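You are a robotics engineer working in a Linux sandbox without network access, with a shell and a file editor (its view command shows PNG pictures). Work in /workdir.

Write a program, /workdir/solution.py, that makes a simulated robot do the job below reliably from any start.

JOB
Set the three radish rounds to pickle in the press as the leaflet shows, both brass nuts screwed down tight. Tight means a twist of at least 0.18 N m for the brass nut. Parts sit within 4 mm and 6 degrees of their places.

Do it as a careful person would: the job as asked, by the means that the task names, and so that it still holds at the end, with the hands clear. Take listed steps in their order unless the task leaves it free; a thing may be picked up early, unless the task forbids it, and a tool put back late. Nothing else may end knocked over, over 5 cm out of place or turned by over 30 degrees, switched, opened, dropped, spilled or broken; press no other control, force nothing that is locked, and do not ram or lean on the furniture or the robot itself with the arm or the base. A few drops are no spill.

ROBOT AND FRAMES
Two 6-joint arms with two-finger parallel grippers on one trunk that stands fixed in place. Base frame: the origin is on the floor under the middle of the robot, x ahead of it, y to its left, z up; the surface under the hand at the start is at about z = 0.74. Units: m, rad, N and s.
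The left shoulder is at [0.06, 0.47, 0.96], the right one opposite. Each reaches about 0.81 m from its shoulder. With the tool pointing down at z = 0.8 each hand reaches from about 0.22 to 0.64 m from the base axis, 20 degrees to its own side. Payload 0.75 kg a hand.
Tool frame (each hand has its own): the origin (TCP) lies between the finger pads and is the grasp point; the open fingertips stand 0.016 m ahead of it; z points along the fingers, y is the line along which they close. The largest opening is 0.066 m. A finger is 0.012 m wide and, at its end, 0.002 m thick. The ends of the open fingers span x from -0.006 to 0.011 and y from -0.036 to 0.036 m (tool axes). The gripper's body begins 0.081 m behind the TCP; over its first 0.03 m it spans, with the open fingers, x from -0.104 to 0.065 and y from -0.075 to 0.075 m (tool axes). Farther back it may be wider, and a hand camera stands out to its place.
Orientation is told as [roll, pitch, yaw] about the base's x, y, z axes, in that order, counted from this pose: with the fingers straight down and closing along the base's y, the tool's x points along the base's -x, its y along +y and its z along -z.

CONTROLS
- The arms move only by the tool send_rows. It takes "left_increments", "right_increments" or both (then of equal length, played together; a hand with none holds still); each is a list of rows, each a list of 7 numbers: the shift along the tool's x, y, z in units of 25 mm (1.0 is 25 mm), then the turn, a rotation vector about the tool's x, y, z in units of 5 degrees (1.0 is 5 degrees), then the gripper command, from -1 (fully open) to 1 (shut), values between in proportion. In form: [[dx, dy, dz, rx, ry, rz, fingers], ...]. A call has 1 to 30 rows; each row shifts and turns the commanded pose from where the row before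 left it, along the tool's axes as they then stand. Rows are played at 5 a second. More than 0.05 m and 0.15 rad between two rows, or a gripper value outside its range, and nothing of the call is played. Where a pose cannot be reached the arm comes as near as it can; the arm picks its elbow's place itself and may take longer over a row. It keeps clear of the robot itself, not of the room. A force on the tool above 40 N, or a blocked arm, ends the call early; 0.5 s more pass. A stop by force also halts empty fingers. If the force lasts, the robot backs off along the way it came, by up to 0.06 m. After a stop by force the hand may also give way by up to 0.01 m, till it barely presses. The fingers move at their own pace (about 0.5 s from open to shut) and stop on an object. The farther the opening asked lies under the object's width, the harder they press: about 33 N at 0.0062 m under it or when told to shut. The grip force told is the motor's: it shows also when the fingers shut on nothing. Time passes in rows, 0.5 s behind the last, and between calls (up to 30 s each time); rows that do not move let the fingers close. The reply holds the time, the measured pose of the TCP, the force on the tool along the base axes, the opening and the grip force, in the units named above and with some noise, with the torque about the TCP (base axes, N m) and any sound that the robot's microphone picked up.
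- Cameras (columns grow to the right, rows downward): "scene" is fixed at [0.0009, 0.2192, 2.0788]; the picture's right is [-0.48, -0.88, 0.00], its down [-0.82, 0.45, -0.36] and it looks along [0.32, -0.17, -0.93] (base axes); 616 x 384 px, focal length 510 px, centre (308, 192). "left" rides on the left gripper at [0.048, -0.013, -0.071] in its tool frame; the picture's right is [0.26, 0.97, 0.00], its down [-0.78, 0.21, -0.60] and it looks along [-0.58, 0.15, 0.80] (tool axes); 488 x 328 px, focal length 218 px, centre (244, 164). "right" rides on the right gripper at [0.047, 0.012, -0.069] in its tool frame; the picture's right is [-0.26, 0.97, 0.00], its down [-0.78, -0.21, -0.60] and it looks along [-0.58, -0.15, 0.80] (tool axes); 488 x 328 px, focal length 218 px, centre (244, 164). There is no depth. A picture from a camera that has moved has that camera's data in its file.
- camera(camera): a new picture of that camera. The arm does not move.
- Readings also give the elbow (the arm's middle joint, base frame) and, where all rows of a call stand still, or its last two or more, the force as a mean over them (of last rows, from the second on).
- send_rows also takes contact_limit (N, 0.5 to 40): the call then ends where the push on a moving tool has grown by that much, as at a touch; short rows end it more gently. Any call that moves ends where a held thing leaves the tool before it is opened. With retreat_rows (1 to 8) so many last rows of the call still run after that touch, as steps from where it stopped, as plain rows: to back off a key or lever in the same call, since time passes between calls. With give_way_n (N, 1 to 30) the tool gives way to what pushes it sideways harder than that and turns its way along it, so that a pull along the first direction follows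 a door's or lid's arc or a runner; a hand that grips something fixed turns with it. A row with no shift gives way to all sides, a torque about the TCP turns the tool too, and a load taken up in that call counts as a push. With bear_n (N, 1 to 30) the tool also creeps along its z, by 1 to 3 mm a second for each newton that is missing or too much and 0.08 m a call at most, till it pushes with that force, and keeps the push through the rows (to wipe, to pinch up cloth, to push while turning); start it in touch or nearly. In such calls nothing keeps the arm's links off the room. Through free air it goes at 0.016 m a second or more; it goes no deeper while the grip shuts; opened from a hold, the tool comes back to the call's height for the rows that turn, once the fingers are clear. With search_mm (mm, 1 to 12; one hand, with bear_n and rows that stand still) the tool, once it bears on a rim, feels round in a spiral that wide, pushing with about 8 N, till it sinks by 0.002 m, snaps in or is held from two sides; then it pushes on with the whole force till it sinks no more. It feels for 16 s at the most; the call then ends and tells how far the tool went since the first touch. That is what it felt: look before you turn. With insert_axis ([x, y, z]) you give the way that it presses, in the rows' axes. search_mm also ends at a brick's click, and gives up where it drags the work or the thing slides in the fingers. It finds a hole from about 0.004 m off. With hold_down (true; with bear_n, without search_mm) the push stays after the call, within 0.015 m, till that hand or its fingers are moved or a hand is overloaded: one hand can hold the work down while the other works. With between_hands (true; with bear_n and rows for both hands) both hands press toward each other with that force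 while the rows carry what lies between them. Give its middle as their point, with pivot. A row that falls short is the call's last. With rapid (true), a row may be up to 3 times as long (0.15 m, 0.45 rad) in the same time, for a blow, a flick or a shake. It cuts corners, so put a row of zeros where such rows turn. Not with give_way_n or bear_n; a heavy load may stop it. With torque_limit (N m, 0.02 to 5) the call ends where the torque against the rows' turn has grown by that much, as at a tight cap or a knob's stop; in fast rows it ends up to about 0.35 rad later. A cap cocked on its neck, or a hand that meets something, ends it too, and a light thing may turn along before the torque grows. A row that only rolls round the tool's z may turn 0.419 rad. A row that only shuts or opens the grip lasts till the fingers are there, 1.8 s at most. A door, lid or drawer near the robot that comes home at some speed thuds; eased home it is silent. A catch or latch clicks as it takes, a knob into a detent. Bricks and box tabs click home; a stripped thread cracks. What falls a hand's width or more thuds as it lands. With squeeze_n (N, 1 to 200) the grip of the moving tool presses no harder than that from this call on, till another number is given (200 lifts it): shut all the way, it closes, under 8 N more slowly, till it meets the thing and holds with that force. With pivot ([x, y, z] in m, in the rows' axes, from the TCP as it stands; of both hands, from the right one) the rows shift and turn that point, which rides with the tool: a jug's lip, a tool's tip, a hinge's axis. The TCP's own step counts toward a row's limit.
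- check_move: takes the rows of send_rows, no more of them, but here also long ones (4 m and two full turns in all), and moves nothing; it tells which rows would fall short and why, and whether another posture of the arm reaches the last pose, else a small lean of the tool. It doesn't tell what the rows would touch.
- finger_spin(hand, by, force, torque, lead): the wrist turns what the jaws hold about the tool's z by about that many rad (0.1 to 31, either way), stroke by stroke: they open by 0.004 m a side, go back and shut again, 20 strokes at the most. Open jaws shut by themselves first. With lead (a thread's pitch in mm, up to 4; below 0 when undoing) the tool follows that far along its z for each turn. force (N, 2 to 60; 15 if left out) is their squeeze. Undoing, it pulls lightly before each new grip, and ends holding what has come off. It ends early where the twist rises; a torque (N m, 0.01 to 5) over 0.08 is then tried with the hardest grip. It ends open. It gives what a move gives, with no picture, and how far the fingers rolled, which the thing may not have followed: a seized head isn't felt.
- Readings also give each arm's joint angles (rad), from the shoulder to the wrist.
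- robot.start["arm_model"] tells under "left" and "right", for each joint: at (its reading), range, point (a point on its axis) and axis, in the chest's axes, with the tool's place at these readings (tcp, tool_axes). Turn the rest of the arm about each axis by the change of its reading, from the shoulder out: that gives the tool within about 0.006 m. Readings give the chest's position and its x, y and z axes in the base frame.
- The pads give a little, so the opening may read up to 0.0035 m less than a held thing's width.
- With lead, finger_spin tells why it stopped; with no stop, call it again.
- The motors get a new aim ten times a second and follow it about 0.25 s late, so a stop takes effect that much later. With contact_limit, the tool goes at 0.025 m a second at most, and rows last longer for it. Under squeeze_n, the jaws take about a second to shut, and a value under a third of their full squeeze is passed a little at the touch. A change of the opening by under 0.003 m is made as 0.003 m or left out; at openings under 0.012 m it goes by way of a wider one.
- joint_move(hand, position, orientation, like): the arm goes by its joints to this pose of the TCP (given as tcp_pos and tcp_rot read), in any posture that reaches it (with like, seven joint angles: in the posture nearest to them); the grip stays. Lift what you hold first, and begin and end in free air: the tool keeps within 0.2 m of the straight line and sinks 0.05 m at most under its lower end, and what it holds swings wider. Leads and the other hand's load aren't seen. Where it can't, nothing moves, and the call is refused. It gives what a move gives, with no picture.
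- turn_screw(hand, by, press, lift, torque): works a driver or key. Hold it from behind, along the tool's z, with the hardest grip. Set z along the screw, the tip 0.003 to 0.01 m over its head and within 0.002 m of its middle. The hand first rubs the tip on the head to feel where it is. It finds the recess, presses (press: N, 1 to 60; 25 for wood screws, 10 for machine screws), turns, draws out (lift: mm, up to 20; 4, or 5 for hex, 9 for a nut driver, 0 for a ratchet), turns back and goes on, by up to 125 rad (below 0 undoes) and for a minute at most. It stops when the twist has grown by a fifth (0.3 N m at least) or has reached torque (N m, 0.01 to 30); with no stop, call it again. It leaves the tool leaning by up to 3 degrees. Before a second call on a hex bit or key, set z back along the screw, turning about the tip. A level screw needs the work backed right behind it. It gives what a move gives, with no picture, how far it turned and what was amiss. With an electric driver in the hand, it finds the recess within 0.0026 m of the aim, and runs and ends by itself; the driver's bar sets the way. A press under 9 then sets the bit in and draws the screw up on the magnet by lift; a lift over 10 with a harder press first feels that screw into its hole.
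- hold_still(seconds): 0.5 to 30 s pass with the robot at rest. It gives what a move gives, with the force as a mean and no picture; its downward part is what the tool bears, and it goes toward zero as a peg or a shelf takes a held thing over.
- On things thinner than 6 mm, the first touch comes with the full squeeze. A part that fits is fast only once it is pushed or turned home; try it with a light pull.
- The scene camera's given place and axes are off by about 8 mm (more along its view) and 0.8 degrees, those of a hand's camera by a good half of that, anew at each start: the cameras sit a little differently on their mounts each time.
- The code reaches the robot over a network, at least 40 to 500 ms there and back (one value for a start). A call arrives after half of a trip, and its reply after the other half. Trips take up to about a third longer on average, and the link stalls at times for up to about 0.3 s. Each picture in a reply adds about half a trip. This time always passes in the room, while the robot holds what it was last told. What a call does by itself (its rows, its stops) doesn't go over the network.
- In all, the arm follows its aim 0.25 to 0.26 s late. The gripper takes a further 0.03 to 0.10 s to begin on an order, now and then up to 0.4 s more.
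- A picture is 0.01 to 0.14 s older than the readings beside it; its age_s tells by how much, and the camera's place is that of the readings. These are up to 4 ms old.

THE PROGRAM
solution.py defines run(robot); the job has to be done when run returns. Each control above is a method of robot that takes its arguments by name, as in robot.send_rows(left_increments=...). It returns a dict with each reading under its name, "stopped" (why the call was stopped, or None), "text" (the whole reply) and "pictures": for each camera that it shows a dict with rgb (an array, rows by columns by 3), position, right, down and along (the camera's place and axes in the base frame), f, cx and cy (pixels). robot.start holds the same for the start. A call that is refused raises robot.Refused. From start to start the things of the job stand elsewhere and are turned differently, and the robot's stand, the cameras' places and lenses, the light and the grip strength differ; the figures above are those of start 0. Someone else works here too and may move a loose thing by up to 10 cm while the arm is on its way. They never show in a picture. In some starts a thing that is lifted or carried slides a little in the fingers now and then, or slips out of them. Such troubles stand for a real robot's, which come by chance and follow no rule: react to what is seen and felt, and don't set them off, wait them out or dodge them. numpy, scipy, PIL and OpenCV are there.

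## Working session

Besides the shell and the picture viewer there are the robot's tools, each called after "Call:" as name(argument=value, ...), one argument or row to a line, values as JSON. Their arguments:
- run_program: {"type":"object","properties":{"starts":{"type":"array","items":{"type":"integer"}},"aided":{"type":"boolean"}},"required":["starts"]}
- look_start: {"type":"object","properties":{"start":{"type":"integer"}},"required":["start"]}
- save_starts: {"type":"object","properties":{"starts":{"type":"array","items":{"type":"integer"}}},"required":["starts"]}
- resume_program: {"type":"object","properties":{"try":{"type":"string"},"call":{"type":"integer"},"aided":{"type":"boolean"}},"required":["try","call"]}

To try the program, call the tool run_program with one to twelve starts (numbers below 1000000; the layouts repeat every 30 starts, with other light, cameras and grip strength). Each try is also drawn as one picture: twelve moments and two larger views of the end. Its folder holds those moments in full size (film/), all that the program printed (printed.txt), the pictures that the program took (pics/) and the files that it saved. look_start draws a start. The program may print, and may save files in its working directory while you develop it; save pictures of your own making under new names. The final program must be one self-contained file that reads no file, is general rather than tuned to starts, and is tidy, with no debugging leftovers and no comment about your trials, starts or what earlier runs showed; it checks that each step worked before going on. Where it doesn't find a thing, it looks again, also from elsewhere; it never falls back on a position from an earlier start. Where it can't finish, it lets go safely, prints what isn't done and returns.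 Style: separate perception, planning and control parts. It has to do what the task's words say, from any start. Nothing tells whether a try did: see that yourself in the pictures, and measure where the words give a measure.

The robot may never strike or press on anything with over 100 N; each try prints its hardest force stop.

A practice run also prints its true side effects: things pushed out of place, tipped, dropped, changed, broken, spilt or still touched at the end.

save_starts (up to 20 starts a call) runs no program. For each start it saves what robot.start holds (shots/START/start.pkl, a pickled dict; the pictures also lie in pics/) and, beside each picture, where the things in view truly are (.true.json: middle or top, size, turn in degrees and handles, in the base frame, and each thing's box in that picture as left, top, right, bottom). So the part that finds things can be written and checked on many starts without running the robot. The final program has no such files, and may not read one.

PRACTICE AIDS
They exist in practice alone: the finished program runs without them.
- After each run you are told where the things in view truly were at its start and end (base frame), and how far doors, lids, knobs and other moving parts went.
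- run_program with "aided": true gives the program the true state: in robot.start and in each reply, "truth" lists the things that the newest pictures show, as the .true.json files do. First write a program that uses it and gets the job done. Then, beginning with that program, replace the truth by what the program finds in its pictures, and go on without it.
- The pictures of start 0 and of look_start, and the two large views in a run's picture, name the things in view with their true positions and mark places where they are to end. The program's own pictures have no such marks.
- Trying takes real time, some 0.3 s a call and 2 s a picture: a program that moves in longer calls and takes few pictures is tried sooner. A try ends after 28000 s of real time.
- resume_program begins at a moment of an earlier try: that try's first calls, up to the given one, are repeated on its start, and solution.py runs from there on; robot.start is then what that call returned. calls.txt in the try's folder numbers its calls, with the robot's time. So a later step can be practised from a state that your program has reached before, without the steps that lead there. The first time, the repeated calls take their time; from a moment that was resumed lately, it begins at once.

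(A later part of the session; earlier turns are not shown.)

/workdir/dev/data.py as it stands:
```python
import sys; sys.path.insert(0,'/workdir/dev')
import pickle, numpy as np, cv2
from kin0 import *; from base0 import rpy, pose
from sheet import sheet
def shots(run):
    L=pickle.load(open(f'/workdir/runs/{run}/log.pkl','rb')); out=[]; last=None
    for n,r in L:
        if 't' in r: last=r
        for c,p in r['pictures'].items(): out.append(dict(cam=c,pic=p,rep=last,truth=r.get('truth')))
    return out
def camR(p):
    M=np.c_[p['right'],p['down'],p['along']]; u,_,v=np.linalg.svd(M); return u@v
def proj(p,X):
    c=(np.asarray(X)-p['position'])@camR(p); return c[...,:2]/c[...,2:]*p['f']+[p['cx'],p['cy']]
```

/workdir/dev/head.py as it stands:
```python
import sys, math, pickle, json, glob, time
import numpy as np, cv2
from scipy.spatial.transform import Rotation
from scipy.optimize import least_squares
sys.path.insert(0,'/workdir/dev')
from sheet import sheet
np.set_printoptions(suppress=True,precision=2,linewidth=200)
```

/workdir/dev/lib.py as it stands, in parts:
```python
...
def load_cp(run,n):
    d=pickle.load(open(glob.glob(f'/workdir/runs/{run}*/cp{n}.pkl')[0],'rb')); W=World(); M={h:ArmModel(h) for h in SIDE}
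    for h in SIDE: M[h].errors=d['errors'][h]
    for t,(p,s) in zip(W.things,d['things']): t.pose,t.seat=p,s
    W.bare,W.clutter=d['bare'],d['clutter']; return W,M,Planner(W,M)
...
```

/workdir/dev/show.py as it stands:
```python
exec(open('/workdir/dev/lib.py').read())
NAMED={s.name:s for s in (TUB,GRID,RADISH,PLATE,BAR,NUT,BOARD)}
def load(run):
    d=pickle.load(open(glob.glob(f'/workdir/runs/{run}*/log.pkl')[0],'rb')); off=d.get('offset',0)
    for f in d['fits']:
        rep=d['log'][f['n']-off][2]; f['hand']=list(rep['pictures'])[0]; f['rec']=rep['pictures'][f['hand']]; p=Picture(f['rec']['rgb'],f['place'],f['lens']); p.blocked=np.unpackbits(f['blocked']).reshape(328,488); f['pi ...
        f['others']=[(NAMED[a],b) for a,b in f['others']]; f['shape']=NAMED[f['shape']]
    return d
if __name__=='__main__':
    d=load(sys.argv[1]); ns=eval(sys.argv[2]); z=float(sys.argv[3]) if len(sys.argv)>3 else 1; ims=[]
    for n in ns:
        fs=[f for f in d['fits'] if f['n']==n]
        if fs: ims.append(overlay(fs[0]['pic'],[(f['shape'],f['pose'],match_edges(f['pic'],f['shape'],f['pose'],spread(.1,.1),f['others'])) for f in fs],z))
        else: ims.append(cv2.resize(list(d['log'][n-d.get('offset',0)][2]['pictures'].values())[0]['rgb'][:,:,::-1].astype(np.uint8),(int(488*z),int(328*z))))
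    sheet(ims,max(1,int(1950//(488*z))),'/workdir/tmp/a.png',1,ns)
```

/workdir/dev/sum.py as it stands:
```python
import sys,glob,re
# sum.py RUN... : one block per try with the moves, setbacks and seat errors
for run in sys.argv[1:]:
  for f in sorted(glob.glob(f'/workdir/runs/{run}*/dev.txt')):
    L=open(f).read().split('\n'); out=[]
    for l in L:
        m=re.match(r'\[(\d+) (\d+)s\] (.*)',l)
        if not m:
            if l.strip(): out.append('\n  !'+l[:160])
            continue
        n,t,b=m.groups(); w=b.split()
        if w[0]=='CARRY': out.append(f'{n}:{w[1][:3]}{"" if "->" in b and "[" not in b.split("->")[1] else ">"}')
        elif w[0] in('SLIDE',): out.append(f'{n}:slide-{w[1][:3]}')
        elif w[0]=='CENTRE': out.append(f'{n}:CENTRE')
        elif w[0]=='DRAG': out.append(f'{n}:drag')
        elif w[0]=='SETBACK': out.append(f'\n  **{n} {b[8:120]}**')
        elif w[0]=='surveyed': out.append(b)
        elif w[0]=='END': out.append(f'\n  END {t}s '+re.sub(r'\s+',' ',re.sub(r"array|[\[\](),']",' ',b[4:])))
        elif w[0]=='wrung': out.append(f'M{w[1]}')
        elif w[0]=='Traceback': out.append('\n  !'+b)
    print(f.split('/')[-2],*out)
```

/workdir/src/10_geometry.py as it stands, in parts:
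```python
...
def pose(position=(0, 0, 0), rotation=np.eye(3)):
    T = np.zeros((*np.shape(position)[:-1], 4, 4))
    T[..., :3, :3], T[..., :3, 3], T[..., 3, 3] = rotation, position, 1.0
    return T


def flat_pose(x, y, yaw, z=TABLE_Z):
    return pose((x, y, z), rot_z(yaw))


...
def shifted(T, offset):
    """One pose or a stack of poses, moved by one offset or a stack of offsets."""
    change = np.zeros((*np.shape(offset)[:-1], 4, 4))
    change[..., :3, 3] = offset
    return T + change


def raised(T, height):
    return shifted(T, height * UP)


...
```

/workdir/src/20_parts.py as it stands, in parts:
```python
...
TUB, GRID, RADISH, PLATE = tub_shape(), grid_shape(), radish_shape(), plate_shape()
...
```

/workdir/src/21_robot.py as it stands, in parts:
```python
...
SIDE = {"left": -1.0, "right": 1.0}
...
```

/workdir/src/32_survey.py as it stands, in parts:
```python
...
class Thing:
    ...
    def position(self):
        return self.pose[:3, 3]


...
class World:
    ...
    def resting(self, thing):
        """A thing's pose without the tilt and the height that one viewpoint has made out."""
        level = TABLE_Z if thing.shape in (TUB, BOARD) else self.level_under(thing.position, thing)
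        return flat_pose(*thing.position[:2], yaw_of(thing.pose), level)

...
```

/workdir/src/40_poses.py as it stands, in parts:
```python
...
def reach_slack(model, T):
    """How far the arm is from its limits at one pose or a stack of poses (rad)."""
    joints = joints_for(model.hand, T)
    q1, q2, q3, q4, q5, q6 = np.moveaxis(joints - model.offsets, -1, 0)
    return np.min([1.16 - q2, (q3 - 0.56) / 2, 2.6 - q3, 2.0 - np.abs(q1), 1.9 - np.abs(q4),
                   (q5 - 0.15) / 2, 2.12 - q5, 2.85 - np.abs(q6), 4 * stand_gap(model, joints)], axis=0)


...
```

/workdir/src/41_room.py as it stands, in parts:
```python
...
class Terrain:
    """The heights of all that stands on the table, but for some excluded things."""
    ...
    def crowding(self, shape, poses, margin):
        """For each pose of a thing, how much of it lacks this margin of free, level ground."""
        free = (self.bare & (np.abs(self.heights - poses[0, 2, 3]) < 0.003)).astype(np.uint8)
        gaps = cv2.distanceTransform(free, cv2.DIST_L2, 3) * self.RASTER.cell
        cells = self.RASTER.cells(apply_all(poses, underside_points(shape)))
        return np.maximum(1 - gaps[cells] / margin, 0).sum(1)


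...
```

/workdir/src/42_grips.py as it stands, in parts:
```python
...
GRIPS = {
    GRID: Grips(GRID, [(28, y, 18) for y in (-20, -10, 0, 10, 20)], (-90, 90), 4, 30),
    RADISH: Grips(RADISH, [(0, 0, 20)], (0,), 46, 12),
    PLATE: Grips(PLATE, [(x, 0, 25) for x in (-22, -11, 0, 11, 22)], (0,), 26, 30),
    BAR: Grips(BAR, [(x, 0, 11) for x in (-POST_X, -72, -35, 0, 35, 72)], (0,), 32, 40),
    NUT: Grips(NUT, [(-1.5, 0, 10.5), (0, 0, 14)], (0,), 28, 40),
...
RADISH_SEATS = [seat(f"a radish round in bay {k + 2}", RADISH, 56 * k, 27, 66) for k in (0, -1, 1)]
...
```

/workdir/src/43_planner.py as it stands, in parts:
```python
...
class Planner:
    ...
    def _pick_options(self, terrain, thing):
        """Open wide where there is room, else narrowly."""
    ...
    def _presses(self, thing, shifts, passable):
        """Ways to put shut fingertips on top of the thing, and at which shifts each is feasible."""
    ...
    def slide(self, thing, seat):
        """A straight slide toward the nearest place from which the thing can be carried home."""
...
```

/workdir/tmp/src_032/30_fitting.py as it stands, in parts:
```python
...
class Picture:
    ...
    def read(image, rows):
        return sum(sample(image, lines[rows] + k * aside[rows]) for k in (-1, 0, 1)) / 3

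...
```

```bash
cd /workdir; python dev/sum.py 035
```

```text
035_start0 surveyed [] [7, -1, 8, 11, 5, 5, 4, 7, 4, 4] 25:drag 46:drag 68:gri 109:rad 150:rad> 176:rad 
  **215 no way is seen to get a radish round in bay 3** 
  **220 no way is seen to get a radish round in bay 3** 
  **221 no way is seen to get a radish round in bay 3** 
  **222 no way is seen to get a radish round in bay 3** 
  **223 no way is seen to get a radish round in bay 3** 
  **224 no way is seen to get a radish round in bay 3** 
  !Traceback (most recent call last): 
  !  File "solution.py", line 2294, in fill 
  !    raise Setback(f"no way is seen to get {seat.name}") 
  !<run_path>.Setback: no way is seen to get a radish round in bay 3 
  !During handling of the above exception, another exception occurred: 
  !Traceback (most recent call last): 
  !  File "solution.py", line 2415, in run 
  !    for s in seats[:UPTO]: job.fill(s) 
  !                           ~~~~~~~~^^^ 
  !  File "solution.py", line 2297, in fill 
  !    self.recover(why) 
  !    ~~~~~~~~~~~~^^^^^ 
  !  File "solution.py", line 2366, in recover 
  !    def recover(self,why): P('SETBACK',why); robot.setbacks=getattr(robot,'_r') and robot.__dict__.get('setbacks',0)+1; assert robot.setbacks<=MAX_SETBACKS; old 
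  !                                                                                                                               ^^^^^^^^^^^^^^^^^^^^^^^^^^^^ 
  !AssertionError
035_start3 surveyed [] [3, -1, 1, 3, 2, 2, 0, 2, 3, 4] 25:gri> 49:drag 69:gri 112:rad 153:rad> 181:rad 225:rad 265:nut> 294:pla> 319:pla 355:pla 398:pla 
  **428 the plate does not go right down** 445:pla 
  **463 the tub is not where it was** 481:pla 524:pla 565:pla 610:pla 653:pla 
  **672 the tub is not where it was** 690:pla 725:pla 769:pla 811:pla 
  **844 the plate does not go right down** 862:pla 
  **879 the tub is not where it was** 897:pla 930:pla 968:bar 1022:nut M0.32 1104:nut M0.33 
  END 1878s  gri -0.9 -2. 22.5 0 rad -55. -0.9 27.5 0 pla 3. -0.9 49. 0 bar 0. 0. 90. 0 nut -108.1 1.2 107.2 0 108.1 -0.2 107.2 0 
035_start5 surveyed [] [7, -1, 10, 5, 6, 9, 11, 6, 5, 5] 24:nut> 
  **26 the nut is not where it was** 31:nut> 57:drag 76:gri 118:rad 160:rad 201:rad 242:CENTRE 244:nut> 270:slide-pla 291:slide-pla 310:slide-pla 329:pla 370:pla 
  **387 the tub is not where it was** 406:pla 
  **424 the tub is not where it was** 442:pla 476:bar> 504:bar 542:bar 
  **559 the left arm stopped short (stopped in row 12 (left hand): the arm was blocked; the commanded pose is now the me** 
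  !  File "solution.py", line 2366, in recover 
  !    def recover(self,why): P('SETBACK',why); robot.setbacks=getattr(robot,'_r') and robot.__dict__.get('setbacks',0)+1; assert robot.setbacks<=MAX_SETBACKS; old 
  !                                                                                                                                                             ~~~ 
  !  File "solution.py", line 2285, in recover 
  !    raise why 
  !  File "solution.py", line 2281, in recover 
  !    self.free_hands() 
  !    ~~~~~~~~~~~~~~~^^ 
  !  File "solution.py", line 2272, in free_hands 
  !    put_down(bench, arm, self.planner.rest_for(arm)) 
  !    ~~~~~~~~^^^^^^^^^^^^^^^^^^^^^^^^^^^^^^^^^^^^^^^^ 
  !  File "solution.py", line 1996, in put_down 
  !    raise Setback(f"something lies where the {thing.shape.name} is to be put down") 
  !<run_path>.Setback: something lies where the bar is to be put down
035_start8 surveyed [] [6, -1, 5, 8, 6, 6, 4, 7, 7, 5] 24:drag 44:drag 70:gri 113:rad 
  **128 the right arm stopped short (stopped in row 9 (right hand): the held thing left the tool; the commanded pose is ** 134:rad 173:rad> 200:rad 246:rad 291:nut> 319:slide-pla 341:pla 378:bar 417:nut 
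  **429 the right arm stopped short (stopped in row 4 (right hand): the held thing left the tool; the commanded pose is ** 435:nut M0.09 M0.33 539:nut M0.09 M0.29 
  END 1086s  gri -0.1 -1. 22.5 0 rad pla -0.1 -1. 49. 0 bar -0.1 -1. 90. 0 nut -108.2 -0.3 107.2 0 108.1 -0.7 107.2 0 
```

View /workdir/runs/035_start5/film.png

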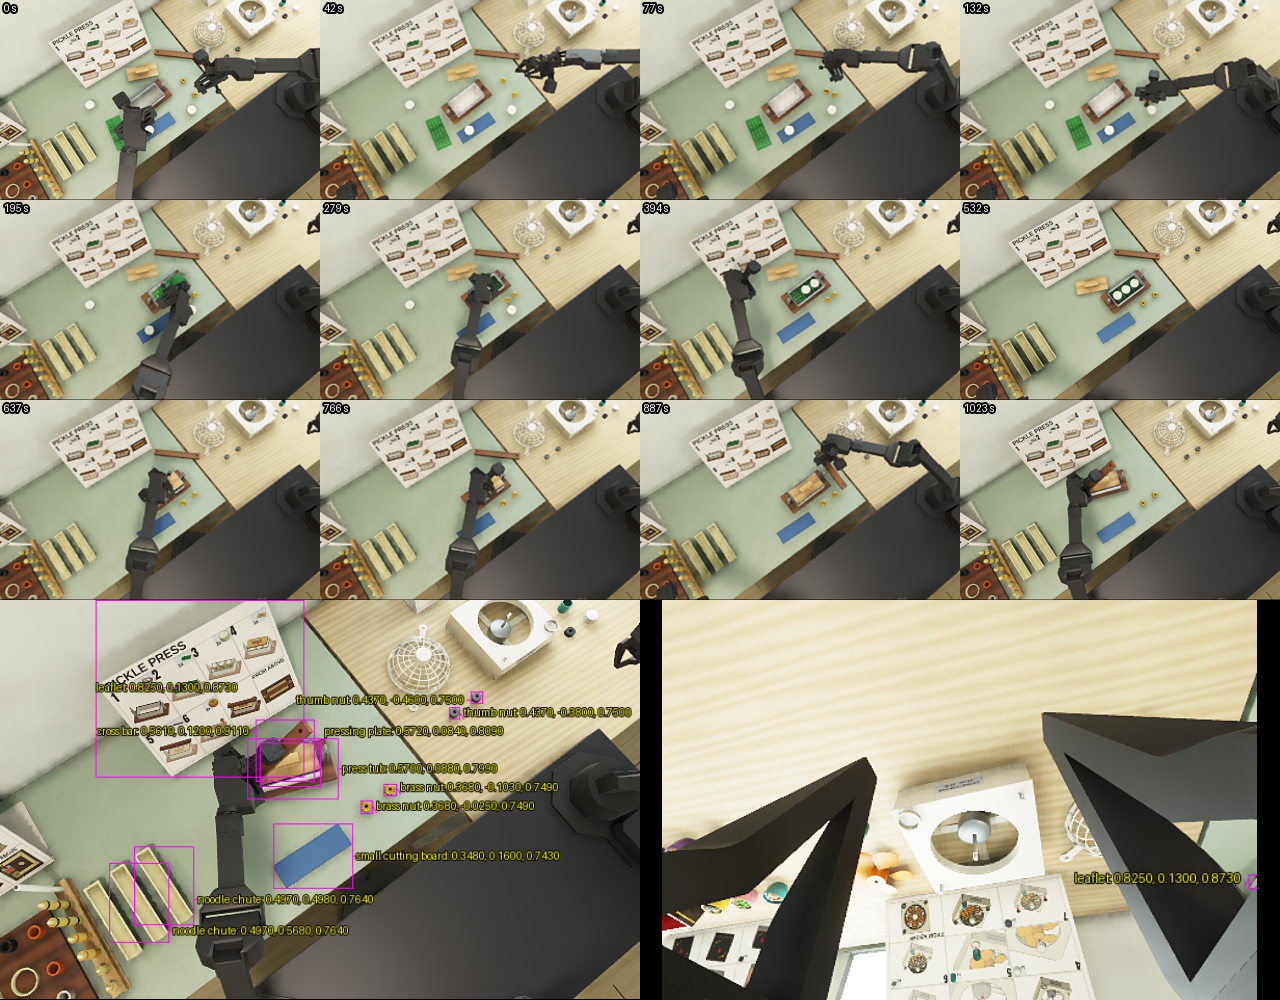

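```bash
cd /workdir; grep -h "SEAT est" runs/035_start*/dev.txt | cut -c1-60 | paste - - ; awk -F'[][ ]' '$2>=319 && $2<=356' runs/035_start3/dev.txt | cut -c1-170;  awk -F'[][ ]' '$2>=520 && $2<=543' runs/035_start5/dev.txt | cut -c1-170
```

```text
[109 194s]   SEAT est [ 0.9 -1.1 -0.4] true [(array([-0. , -	[150 258s]   SEAT est [0.1 0.3 4.5] true [(array([-1. ,  1. 
[215 355s]   SEAT est [ 2.2 -0.6  3.9] true [(array([-1. ,  	[112 189s]   SEAT est [-0.3 -1.2  0.2] true [(array([-1. , -
[153 257s]   SEAT est [ 2.4 -0.9  4.6] true [(array([ 1. , -	[225 384s]   SEAT est [ 1.8 -1.1  2.9] true [(array([-55. , 
[265 443s]   SEAT est [ 0.2 -0.4  1.8] true [(array([57. , -	[355 588s]   SEAT est [2.6 1.7 5.2] true [(array([ 3.1, -1.9
[398 642s]   SEAT est [ 1.6 -0.3 13.2] true [(array([-3. , -	[524 825s]   SEAT est [ 2.4  1.6 10.3] true [(array([-3. , -
[565 884s]   SEAT est [-2.5  1.6  6.5] true [(array([ 2. ,  	[610 946s]   SEAT est [ 1.2 -0.4 13.3] true [(array([-2.9, -
[653 996s]   SEAT est [-0.5 -1.8 13.7] true [(array([-2.9, -	[725 1100s]   SEAT est [ 1.4 -1.5  7.4] true [(array([ 1., -
[769 1161s]   SEAT est [-2.1 -1.2 17.5] true [(array([ 3.1, 	[811 1210s]   SEAT est [-1.1 -0.3 11.1] true [(array([ 3. , 
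[930 1391s]   SEAT est [-1.4  2.1  6.5] true [(array([ 2.1, 	[968 1442s]   SEAT est [-0.3  2.5  5.1] true [(array([ 3. , 
[1022 1508s]   SEAT est [-0.2 -0.4 -2.5] true [(array([-1., 	[1104 1679s]   SEAT est [0. 0. 0.] true [(array([-108.1,   -
[1187 1866s]   SEAT est [0. 0. 0.] true [(array([-108.1,    	[118 229s]   SEAT est [-1.7 -1.7 -1.8] true [(array([-1.1, -
[160 294s]   SEAT est [-1.  -1.3  3.9] true [(array([-1. , -	[201 361s]   SEAT est [2.  0.5 2.4] true [(array([ 1. , -1. 
[242 434s]   SEAT est [-3.3 -2.1  3.3] true [(array([ 1. , -	[244 439s]   SEAT est [-1.4 -0.8  2.4] true [(array([ 1. , -
[370 663s]   SEAT est [-4.6 -0.6  8.6] true [(array([-1.1, -	[476 849s]   SEAT est [-0.1  1.8  4.6] true [(array([-1.1, -
[542 955s]   SEAT est [ 3.  -0.5 -1.8] true [(array([ 1., -1	[113 182s]   SEAT est [-0.5 -0.4  1.4] true [(array([-1. ,  
[173 291s]   SEAT est [ 1.7 -1.6  3.3] true [(array([ 0.9, -	[246 399s]   SEAT est [ 0.4 -1.3  1.6] true [(array([-56.2, 
[291 472s]   SEAT est [-0.2 -0.9  1.3] true [(array([-56.2, 	[378 616s]   SEAT est [1.8 1.6 3.4] true [(array([ 0.,  0., 
[417 668s]   SEAT est [ 1.3 -0.1 -2.2] true [(array([ 1. , -	[539 879s]   SEAT est [0. 0. 0.] true [(array([-108.2,    0.
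[645 1074s]   SEAT est [0. 0. 0.] true [(array([-108.2,   -0	
[319 535s]    fit plate 0.90/106 [-0.2 -1.3 -2.3] [-0.9 -0.6 -0.1] err [ 3.7 -5.1 -2.3] yaw 0.4 tilt 1.1/0
[319 535s] CARRY plate right lean 25 merit 5.0 [591.  -98.1] -> the plate on the rounds
[321 538s]    fit plate 0.95/186 [ 2.9  2.3 -1.6] [-0.2 -0.4  0.3] err [ 2.9 -1.6 -1.6] yaw 0.8 tilt 0.5/0
[322 541s]    settle r 0 [0.4 1.8 0.9]  
[323 541s]    fit plate 1.00/127 [ 0.3 -0.8 -0.6] [ 0.1  0.2 -0. ] err [ 3.9 -1.6 -2.2] yaw 0.7 tilt 0.3/0
[324 542s]    fingers 42 -> 41.9 0.0
[324 542s]    settle r 0 [1.  0.  2.2]  
[328 547s]    descend r 4 [ 0.6  0.3 -2.1]   1.1/1 1.3/1 0.5/2 0.6/2
[329 548s]    fingers 0 -> 25.3 32.8
[332 551s]    fit plate 0.93/80 [ 0.2  0.  -0.6] [-0.1  0.2  0.3] err [ 3.  -1.6 -3.2] yaw 0.9 tilt 0.3/0
[335 561s]    fit plate 0.82/72 [ 0.3 -0.   0.2] [ 0.1 -0.4  0. ] err [ 4.3  0.2 -0.5] yaw 0.6 tilt 1.4/1
[335 561s]    fit plate 0.83/74 [ 0.3 -0.   0.2] [ 0.1 -0.4  0. ] err [ 4.3  0.3 -0.5] yaw 0.7 tilt 1.4/1
[335 561s]    fit plate 0.83/72 [0.3 0.  0.2] [ 0.1 -0.4  0.1] err [ 4.3  0.3 -0.5] yaw 0.7 tilt 1.4/1
[335 561s]    fit tub 0.94/51 [ 1.2 -3.  -0.2] [ 0.2 -0.4 -0.4] err [ 6.   1.5 -0.6] yaw 0.3 tilt 0.5/0
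[337 567s]    fit plate 0.94/80 [-0.1  0.  -0.1] [0.1 0.2 0. ] err [ 3.8 -0.1 -1.7] yaw 0.4 tilt 0.5/0
[338 569s]    settle r 1 [ 0.5  1.4 -0.9]  
[339 569s]    fit plate 0.95/81 [-0.  -0.   0.1] [ 0. -0. -0.] err [ 4.2 -0.8 -2.2] yaw 0.2 tilt 0.9/1
[339 569s]    settle r 0 [ 0.5  1.5 -1.7]  
[342 573s]    descend r 3 [0.4 1.2 3.3]   0.3/-0 0.3/1 0.4/0
[343 574s]    descend r 1 [0.4 0.8 2.4]   0.4/-0
[344 574s]    fit plate 0.76/68 [-0.2 -0.  -0.1] [-0.1  0.4  0.1] err [ 4.4 -0.6 -1.4] yaw 0.5 tilt 0.6/1
[344 574s]    fit plate 0.85/63 [-2.2  1.8  3.1] [ 0.2 -0.7  0.5] err [ 2.6 -3.   1.8] yaw 1.0 tilt 1.6/1
[344 574s]    fit plate 0.84/64 [-1.9  1.9  3.2] [-0.1 -1.   0.6] err [ 2.4 -2.8  1.9] yaw 1.0 tilt 1.7/1
[344 574s]    settle r 0 [0.4 0.  3.6]  
[349 580s]    descend r 5 [ 0.5 11.5  3.7] [-0.3  0.1  0.1]  1.2/-0 1.7/1 0.2/3 0.9/6
[349 580s]    settle r 0 [0.5 0.1 3.7]  
[350 581s]    fingers 31 -> 31.2 0.0
[355 588s]    fit tub 1.00/145 [-0.8  2.6  1.4] [ 0.4 -0.7  0.4] err [3.6 0.5 1.1] yaw 0.7 tilt 0.8/0
[355 588s]    fit plate 0.94/152 [2.  1.5 5.7] [-1.1 -0.3 -0.2] err [-0.2 -0.2  6.7] yaw 0.7 tilt 1.1/0
[355 588s]   SEAT est [2.6 1.7 5.2] true [(array([ 3.1, -1.9, 49. ]), 0)]
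[355 588s] CARRY plate right lean -15 merit 5.1 [445.9  -7.8] -> the plate on the rounds
[521 931s]    fit bar 0.99/190 [ 0.   0.  -0.1] [0. 0. 0.] err [-7.8  2.1 -2.4] yaw 0.7 tilt 1.1/1
[521 931s]    fit tub 0.99/65 [ 0.3  0.2 -0.1] [ 0.  -0.2 -0. ] err [-7.5  1.7 -0.2] yaw 0.4 tilt 0.2/0
[523 934s]    settle r 2 [ 0.8 -2.1 -3.3]  
[524 934s]    fit bar 0.98/189 [-0.   0.   0.1] [ 0.1 -0.  -0. ] err [-7.8  2.4 -2.9] yaw 0.1 tilt 1.0/1
[524 934s]    fit tub 1.01/61 [ 0.1 -0.2  0. ] [ 0. -0. -0.] err [-7.2  1.8 -0.2] yaw 0.4 tilt 0.2/0
[524 934s]    settle r 0 [ 0.7 -2.1 -2.9]  
[524 934s]    settle r 0 [ 0.7 -2.1 -2.9]  
[527 938s]    descend r 3 [ 0.7  1.5 -3.5]   0.5/-0 0.6/2 0.7/2
[528 938s]    fit bar 0.96/157 [-0.1  0.1  3.2] [ 0.1 -1.3  0. ] err [-6.8  1.9 -2.4] yaw 0.1 tilt 2.7/3
[528 938s]    holes [-11.1  -0.6] [array([-107.8,   -0.9]), array([108.5,  -1.7])]
[529 940s]    descend r 1 [ 1.4 -3.  -0.3]   1.4/-1
[531 941s]    fit bar 0.94/154 [ 0.  -0.1  0.2] [-0.6 -0.1 -0. ] err [-7.5  2.3 -2.6] yaw 0.3 tilt 0.3/0
[531 941s]    holes [-13.7 -14.4] [array([-109.4,    0.6]), array([107.2,   0.2])]
[536 948s]    descend r 5 [0.2 9.4 1.8] [-0.3  0.1  0. ]  0.8/-0 0.7/1 0.3/4 0.5/14
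[537 949s]    fingers 46 -> 45.5 0.1
[542 955s]    fit tub 1.00/199 [-0.8  1.4 -0. ] [ 0.6 -0.1  0.1] err [-7.2  1.4 -0.4] yaw 0.5 tilt 0.7/0
[542 955s]    fit bar 0.93/188 [ 2.8 -0.6  1.1] [-0.5  0.2 -0.1] err [-7.5  3.4 -2.8] yaw 0.5 tilt 0.3/0
[542 955s]   SEAT est [ 3.  -0.5 -1.8] true [(array([ 1., -1., 90.]), 0)]
[542 955s] CARRY bar left lean 8 merit 4.3 [465.5  13.4] -> the bar on the posts
```

```bash
cd /workdir; python dev/show.py 035_start3 "[335,344,355,398,524,769]" 1.3;  awk -F'[][ ]' '$2>=356 && $2<=482' runs/035_start3/dev.txt | grep -v "settle\|fingers" | cut -c1-150
```

```text
[357 595s]    fit plate 0.78/133 [-1.6  4.1 -2.7] [ 0.  -0.1 -0.1] err [4.  1.7 2.4] yaw 0.6 tilt 0.1/0
[359 597s]    fit plate 0.89/138 [ 0.8 -0.1 -1.1] [-0.1  0.6 -0.2] err [4.  0.7 1.3] yaw 0.4 tilt 0.5/0
[364 603s]    descend r 4 [ 0.4  0.3 -1.9]   0.8/1 0.9/2 0.4/1 0.4/2
[368 607s]    fit plate 1.00/67 [ 0.3 -0.3 -1.6] [-0.1 -1.1  0.9] err [ 3.5  1.3 -0.5] yaw 1.3 tilt 1.0/1
[370 610s]    fit plate 0.98/65 [ 0.  -0.1 -0.1] [-0.1 -0.2 -0.4] err [ 3.6  1.1 -0.3] yaw 1.4 tilt 0.7/1
[370 610s]    fit tub 1.04/41 [-2.1  0.9 -0. ] [0.4 0.1 0.1] err [ 2.7 -0.8 -0.4] yaw 0.8 tilt 0.4/0
[372 613s]    fit plate 0.79/55 [ 0.   0.  -0.1] [ 0.1 -0.1 -0.3] err [3.5 1.8 0.1] yaw 0.6 tilt 0.5/0
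[372 613s]    fit plate 0.79/57 [ 0.1 -0.  -0.2] [-0.1 -0.1 -0.4] err [3.5 1.8 0. ] yaw 0.4 tilt 0.7/0
[372 613s]    fit plate 0.80/56 [ 0.2 -0.  -0.3] [-0.5 -0.1 -0.5] err [ 3.6  1.7 -0.1] yaw 0.4 tilt 1.0/0
[374 615s]    fit plate 0.69/50 [ 0.  -0.  -0.1] [ 0.1 -0.  -0.2] err [ 3.3  1.5 -0.8] yaw 0.7 tilt 0.2/1
[374 615s]    fit plate 0.69/50 [ 0.1 -0.  -0.1] [-0.1 -0.1 -0.2] err [ 3.3  1.5 -0.9] yaw 0.6 tilt 0.3/1
[374 615s]    fit plate 0.69/51 [ 0.1 -0.  -0.2] [-0.2 -0.1 -0.2] err [ 3.4  1.4 -1. ] yaw 0.6 tilt 0.4/1
[374 615s]    fit tub 0.97/23 [ 0.1 -1.   0.5] [ 0.1 -0.  -0.3] err [ 3.7 -0.8  0.1] yaw 0.5 tilt 0.5/0
[379 621s]    descend r 3 [ 0.5 -0.1 -0.5]   0.5/0 0.4/-0 0.5/-0
[380 622s]    descend r 1 [ 1.5 -2.2  0.4]   1.5/-0
[381 622s]    fit plate 0.82/53 [ 0.4 -0.1  0.6] [ 0.  -0.6 -0.1] err [ 2.6  1.6 -0. ] yaw 0.4 tilt 1.4/1
[381 622s]    fit plate 0.93/63 [-2.2 -0.8  3.4] [-0.6 -0.4 -0. ] err [2.3 4.1 2.7] yaw 0.5 tilt 1.9/1
[388 630s]    descend r 4 [ 1.9 14.6 -3.6] [-0.1  0.2  0.1]  1.3/-0 1.3/1 1.7/6
[398 642s]    fit tub 0.97/204 [ 0.9 -0.5  0.9] [-0.  -0.1  0.4] err [ 3.8 -0.1  0.6] yaw 0.9 tilt 0.1/0
[398 642s]    fit plate 0.61/117 [-0.1  2.5  8.7] [-1.6  5.2 -0.1] err [ 3.6  2.7 14. ] yaw 0.9 tilt 5.5/0
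[398 642s]   SEAT est [ 1.6 -0.3 13.2] true [(array([-3. , -1.1, 49. ]), 0)]
[398 642s] CARRY plate right lean -15 merit 5.1 [448.   -9.5] -> the plate on the rounds
[400 644s]    fit plate 0.57/96 [-0.8  0.5  6.7] [-0.9  0.6 -0. ] err [ 3.9  5.  11.2] yaw 0.8 tilt 1.1/0
[402 646s]    fit plate 0.94/129 [-0.5 -1.3  4.7] [-0.6 -0.1 -0.1] err [ 2.9  5.5 15.9] yaw 0.7 tilt 1.6/0
[407 652s]    descend r 3 [ 0.2  1.9 -0.8]   1.2/2 0.5/2 0.2/2
[411 656s]    fit plate 0.72/59 [  2.8   0.9 -16.2] [1.1 0.  0.3] err [3.5 2.4 0.3] yaw 1.0 tilt 1.1/1
[411 656s]    fit plate 0.68/58 [  4.7   0.8 -17. ] [1.  1.1 0.1] err [ 3.3  0.2 -0.4] yaw 0.7 tilt 1.6/1
[413 660s]    fit plate 0.91/72 [ 0.  -0.2  0.1] [-0.2  0.2 -0. ] err [ 3.8  2.3 -0.8] yaw 0.8 tilt 0.3/1
[413 660s]    fit plate 0.91/73 [ 0.1 -0.3  0.1] [-0.4  0.2 -0.1] err [ 3.8  2.2 -0.8] yaw 0.8 tilt 0.6/1
[413 660s]    fit plate 0.88/70 [ 1.8 -0.3 -0.5] [-0.3  1.2 -0.2] err [ 3.6  0.1 -1.4] yaw 0.7 tilt 1.3/1
[413 660s]    fit tub 1.02/40 [-0.7  0.9 -0.3] [0.3 0.2 0. ] err [ 3.1 -0.5 -0.7] yaw 0.9 tilt 0.4/0
[415 663s]    fit plate 0.64/55 [ 0.1  0.2 -0.2] [ 0.1 -0.2 -0. ] err [ 3.3  1.7 -0.5] yaw 1.1 tilt 0.5/1
[415 663s]    fit plate 0.64/55 [ 0.2  0.2 -0.3] [ 0.2 -0.2 -0.1] err [ 3.3  1.7 -0.5] yaw 1.1 tilt 0.5/1
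[415 663s]    fit plate 0.64/54 [ 2.4  0.2 -0.9] [ 0.5  1.3 -0. ] err [ 3.1 -1.1 -1.1] yaw 1.1 tilt 1.0/1
[415 663s]    fit tub 1.03/31 [-0.1 -0.4  0.2] [-0.  -0.  -0.3] err [ 3.5 -0.5 -0.5] yaw 0.7 tilt 0.3/0
[417 664s]    fit plate 1.00/77 [-0.1 -0.1  0.3] [-0.   0.3  0.3] err [3.7 1.4 0.6] yaw 0.7 tilt 0.3/1
[417 664s]    fit tub 0.95/28 [-0.  -0.7  0.3] [ 0.  -0.  -0.3] err [ 4.2 -0.6 -0.2] yaw 0.4 tilt 0.3/0
[420 668s]    descend r 3 [1.  1.6 0.4]   0.9/-1 1.0/1 1.0/0
[421 670s]    descend r 1 [ 0.6  0.5 -3. ]   0.6/0
[422 670s]    fit plate 0.77/61 [0.2 0.2 0.3] [-0.  -0.4  0. ] err [3.9 2.  0.7] yaw 1.2 tilt 0.8/1
[422 670s]    fit plate 0.90/68 [ 1.  -1.7  5.1] [-1.   3.8 -0.4] err [ 2.3 -0.1  5.5] yaw 0.8 tilt 3.6/1
[422 670s]    fit plate 0.94/77 [ 1.8 -1.6  4.7] [-4.3  4.5 -0.5] err [ 3.5 -1.2  5. ] yaw 0.6 tilt 5.8/1
[428 677s]    descend r 4 [ 0.7 18.4 -0.8] [-0.1  0.2  0. ]  1.0/0 0.6/2 0.9/5
[428 677s] SETBACK the plate does not go right down
[432 686s]    fit plate 0.52/51 [-0.6 -0.5 -1. ] [-0.6  0.1  0.5] err [ 2.4 -2.5  2.9] yaw 1.0 tilt 0.3/4
[432 686s]    fit plate 0.92/74 [-1.1  1.  -6.4] [2.9 0.3 0.4] err [ 2.7 -2.1 -2.6] yaw 0.9 tilt 3.2/4
[437 693s]    descend r 4 [ 2.4 13.9 -5.6] [-0.   0.2 -0. ]  0.1/-0 0.9/1 1.4/5
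[442 698s]    fit plate 0.98/167 [-0.9 -0.7 -1.9] [-0.1  0.4  0. ] err [ 2.2 -1.1 -1.9] yaw 0.7 tilt 0.4/0
[445 706s] CARRY plate right lean 15 merit 5.0 [ 572.2 -143. ] -> the plate on the rounds
[447 712s]    fit plate 0.98/203 [ 0.2  0.6 -1.2] [ 0.1 -0.6  0. ] err [ 1.6 -1.  -1.2] yaw 0.7 tilt 0.6/0
[449 715s]    fit plate 0.82/123 [-0.1 -0.8 -0.9] [-0.1 -0.2  0. ] err [ 2.4 -1.2 -2.1] yaw 0.7 tilt 0.8/0
[454 721s]    descend r 4 [ 0.6 -1.4  1. ]   0.6/-0 0.4/0 0.4/1 0.6/1
[458 724s]    fit plate 0.80/65 [-0.5 -0.2 -0.9] [-0.3  1.2 -0.2] err [ 3.2 -1.3 -2.6] yaw 0.6 tilt 1.1/1
[458 724s]    fit plate 0.78/65 [-0.4 -0.1 -0.9] [-0.2  1.2 -0.1] err [ 3.2 -1.2 -2.6] yaw 0.6 tilt 1.1/1
[461 733s]    fit plate 0.71/65 [ 0.2 -0.   0.1] [ 0.1 -0.2  0.2] err [ 3.6  0.2 -1.5] yaw 0.5 tilt 0.2/0
[461 733s]    fit plate 0.70/65 [ 0.3 -0.1  0.1] [ 0.3 -0.2  0.2] err [ 3.7  0.2 -1.5] yaw 0.5 tilt 0.3/0
[461 733s]    fit plate 0.70/65 [ 0.3 -0.   0.1] [ 0.3 -0.2  0.2] err [ 3.7  0.2 -1.5] yaw 0.6 tilt 0.3/0
[461 733s]    fit tub 1.00/43 [2.9 1.4 0.7] [ 0.2 -0.9  0.5] err [2.8 1.2 0.3] yaw 0.9 tilt 0.9/0
[463 739s]    fit plate 0.75/68 [-0.   0.1 -0.1] [0.1 0.  0. ] err [ 3.4 -0.5 -1.7] yaw 0.7 tilt 1.0/1
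[463 739s]    fit plate 0.75/69 [-0.   0.1 -0.1] [0.2 0.1 0.1] err [ 3.4 -0.5 -1.7] yaw 0.8 tilt 1.0/1
[463 739s]    fit plate 0.75/69 [-0.   0.1 -0.1] [0.2 0.1 0.1] err [ 3.4 -0.5 -1.7] yaw 0.8 tilt 1.0/1
[463 739s]    fit tub 0.80/11 [-0.  -0.4 -0.1] [ 0.1  0.  -0.1] err [3.2 1.2 0.2] yaw 0.8 tilt 1.0/0
[463 739s] SETBACK the tub is not where it was
[467 748s]    fit plate 0.76/65 [-0.2  0.  -0. ] [0.  0.2 0. ] err [ 2.7 -1.8 -2.9] yaw 0.2 tilt 0.1/0
[467 748s]    fit plate 0.78/67 [-0.2  0.1 -0.1] [0.2 0.3 0.1] err [ 2.7 -1.8 -2.9] yaw 0.3 tilt 0.1/0
[467 748s]    fit plate 0.79/66 [-0.2  0.1 -0. ] [0.1 0.3 0. ] err [ 2.7 -1.9 -2.9] yaw 0.2 tilt 0.1/0
[473 756s]    descend r 5 [ 2.2 13.   2.8] [-0.1  0.2  0. ]  0.4/-1 2.5/1 0.8/2 2.5/7
[478 762s]    fit plate 0.98/130 [-0.2  0.  -2. ] [-0.  -0.8  0.3] err [ 2.3 -1.4 -2. ] yaw 0.4 tilt 0.8/0
[481 769s] CARRY plate right lean -20 merit 5.0 [ 571.3 -143.2] -> the plate on the rounds
```

View /workdir/tmp/a.png

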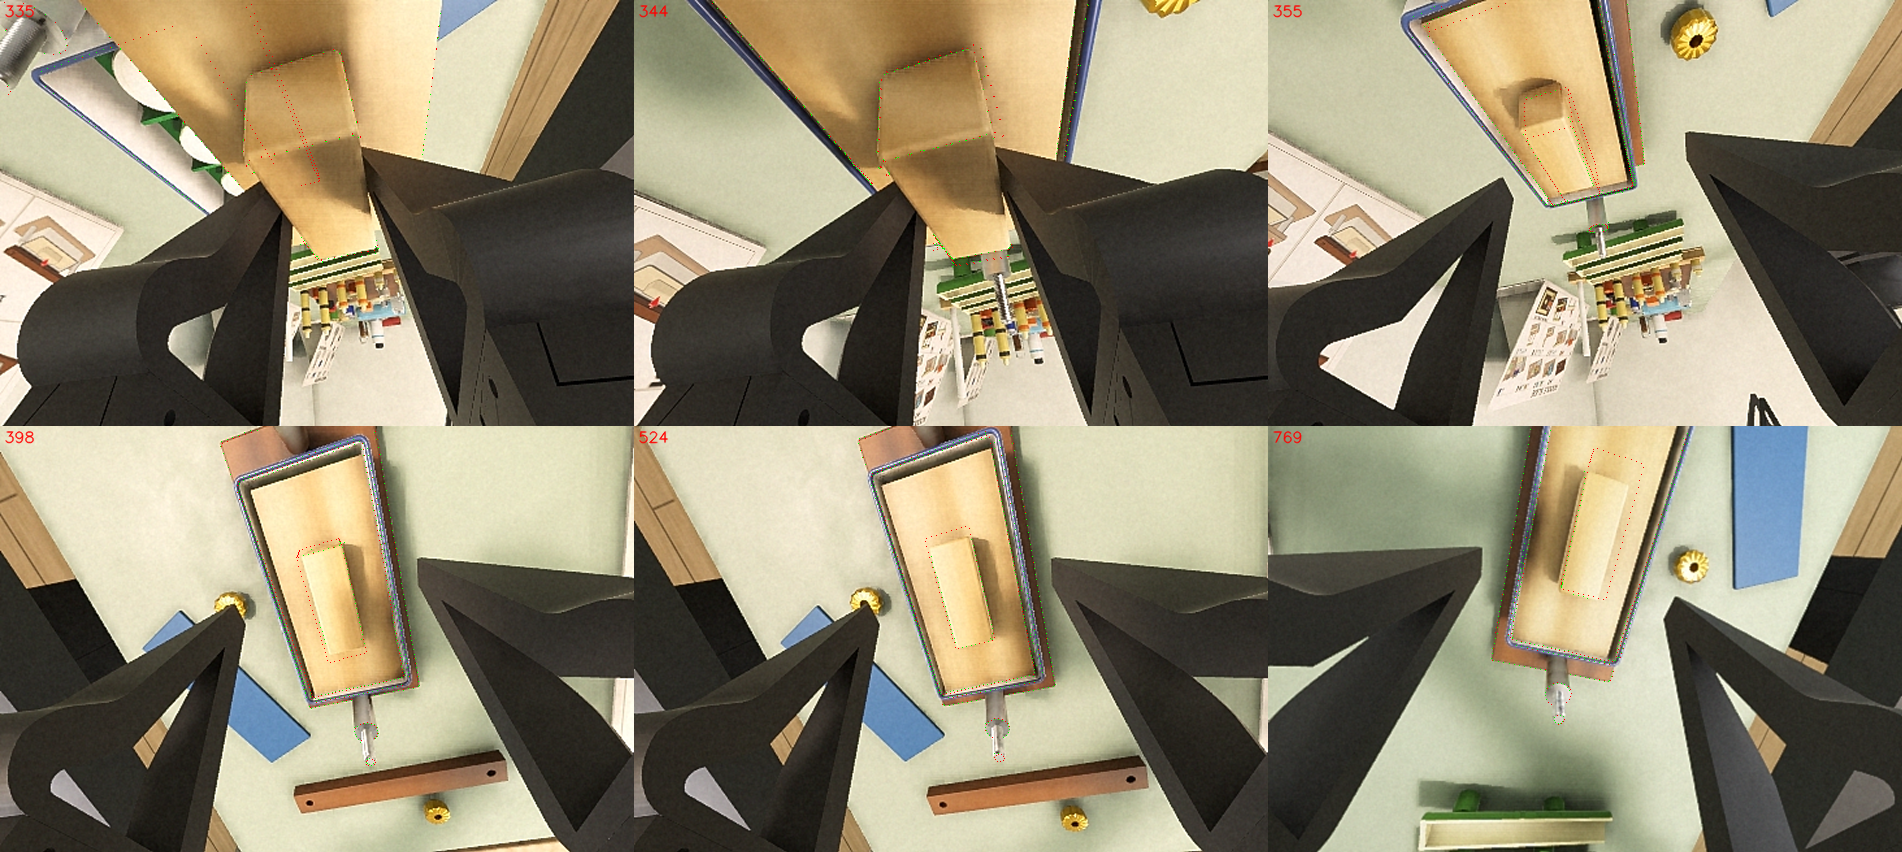

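```bash
cd /workdir; cat > tmp/q.py <<'E'
exec(open('/workdir/dev/lib.py').read())
W,M,P=load_cp('035_start0',176)
print({h:np.degrees(m.offsets).round(1) for h,m in M.items()})
for t in W.things: print(t.shape.name,None if t.pose is None else (t.position*1e3).round(),t.seat is not None)
r=[t for t in W.radishes if t.seat is None]; near=min(r,key=lambda t:t.position[0]); far=max(r,key=lambda t:t.position[0])
near.seat=RADISH_SEATS[1].pose; near.pose=W.tub.pose@near.seat
seat=RADISH_SEATS[2]; te=Terrain(W,far)
print([np.round(o.merit,1) for o,_ in P._pick_options(te,far)])
g=GRIPS[RADISH]; tools=(W.resting(far)@g.turns)[None]@g.poses[:,None]
for h in SIDE: print(h,np.minimum(reach_slack(M[h],tools),reach_slack(M[h],raised(tools,.05))).max(1).round(2))
half=26; here=(half,half); cells=np.dstack(np.indices((53,53))); shifts=(cells-here)@np.eye(2,3)*.01
poses=shifted(flat_pose(*far.position[:2],0),shifts); cr=te.crowding(RADISH,poses.reshape(-1,4,4),.008).reshape(53,53)
pr,fe=P._presses(far,shifts,cr<=cr[here]+.5); print(len(pr),fe[:,26,26].sum(),fe.any(0).sum()); print(P.slide(far,seat))
im=((te.heights-.74)*2500).clip(0,255).astype(np.uint8); cv2.imwrite('tmp/a.png',im[::-1,::-1])
E
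python tmp/q.py
```

```text
{'left': array([-1. , -0.7,  1.3,  1.6, -1.9,  1.5]), 'right': array([-0.4,  0.2, -0.1,  1.6, -2.1, -1.3])}
tub [481.  -7. 740.] False
cutting board [377. -26. 740.] False
grid [482.  -6. 762.] True
plate [652. 109. 739.] False
bar [ 589. -207.  740.] False
radish round [669. -77. 741.] False
radish round [480.  -7. 772.] True
radish round [284.  94. 741.] False
nut [ 336. -299.  740.] False
nut [ 391. -229.  740.] False
[array([[-inf, -inf, -inf, -inf, -inf, -inf, -inf, -inf, -inf, -inf, -inf, -inf, -inf, -inf],
       [-inf, -inf, -inf, -inf, -inf, -inf, -inf, -inf, -inf, -inf, -inf, -inf, -inf, -inf]]), array([[-inf, -inf, -inf, -inf, -inf, -inf, -inf, -inf, -inf, -inf, -inf, -inf, -inf, -inf],
       [-inf, -inf, -inf, -inf, -inf, -inf, -inf, -inf, -inf, -inf, -inf, -inf, -inf, -inf]])]
left [-0.25 -0.24 -0.23 -0.23 -0.22 -0.22 -0.22 -0.22 -0.23 -0.24 -0.25 -0.26 -0.27 -0.28]
right [-0.24 -0.23 -0.22 -0.21 -0.2  -0.2  -0.2  -0.21 -0.22 -0.22 -0.23 -0.24 -0.09 -0.02]
231 25 473
None
```

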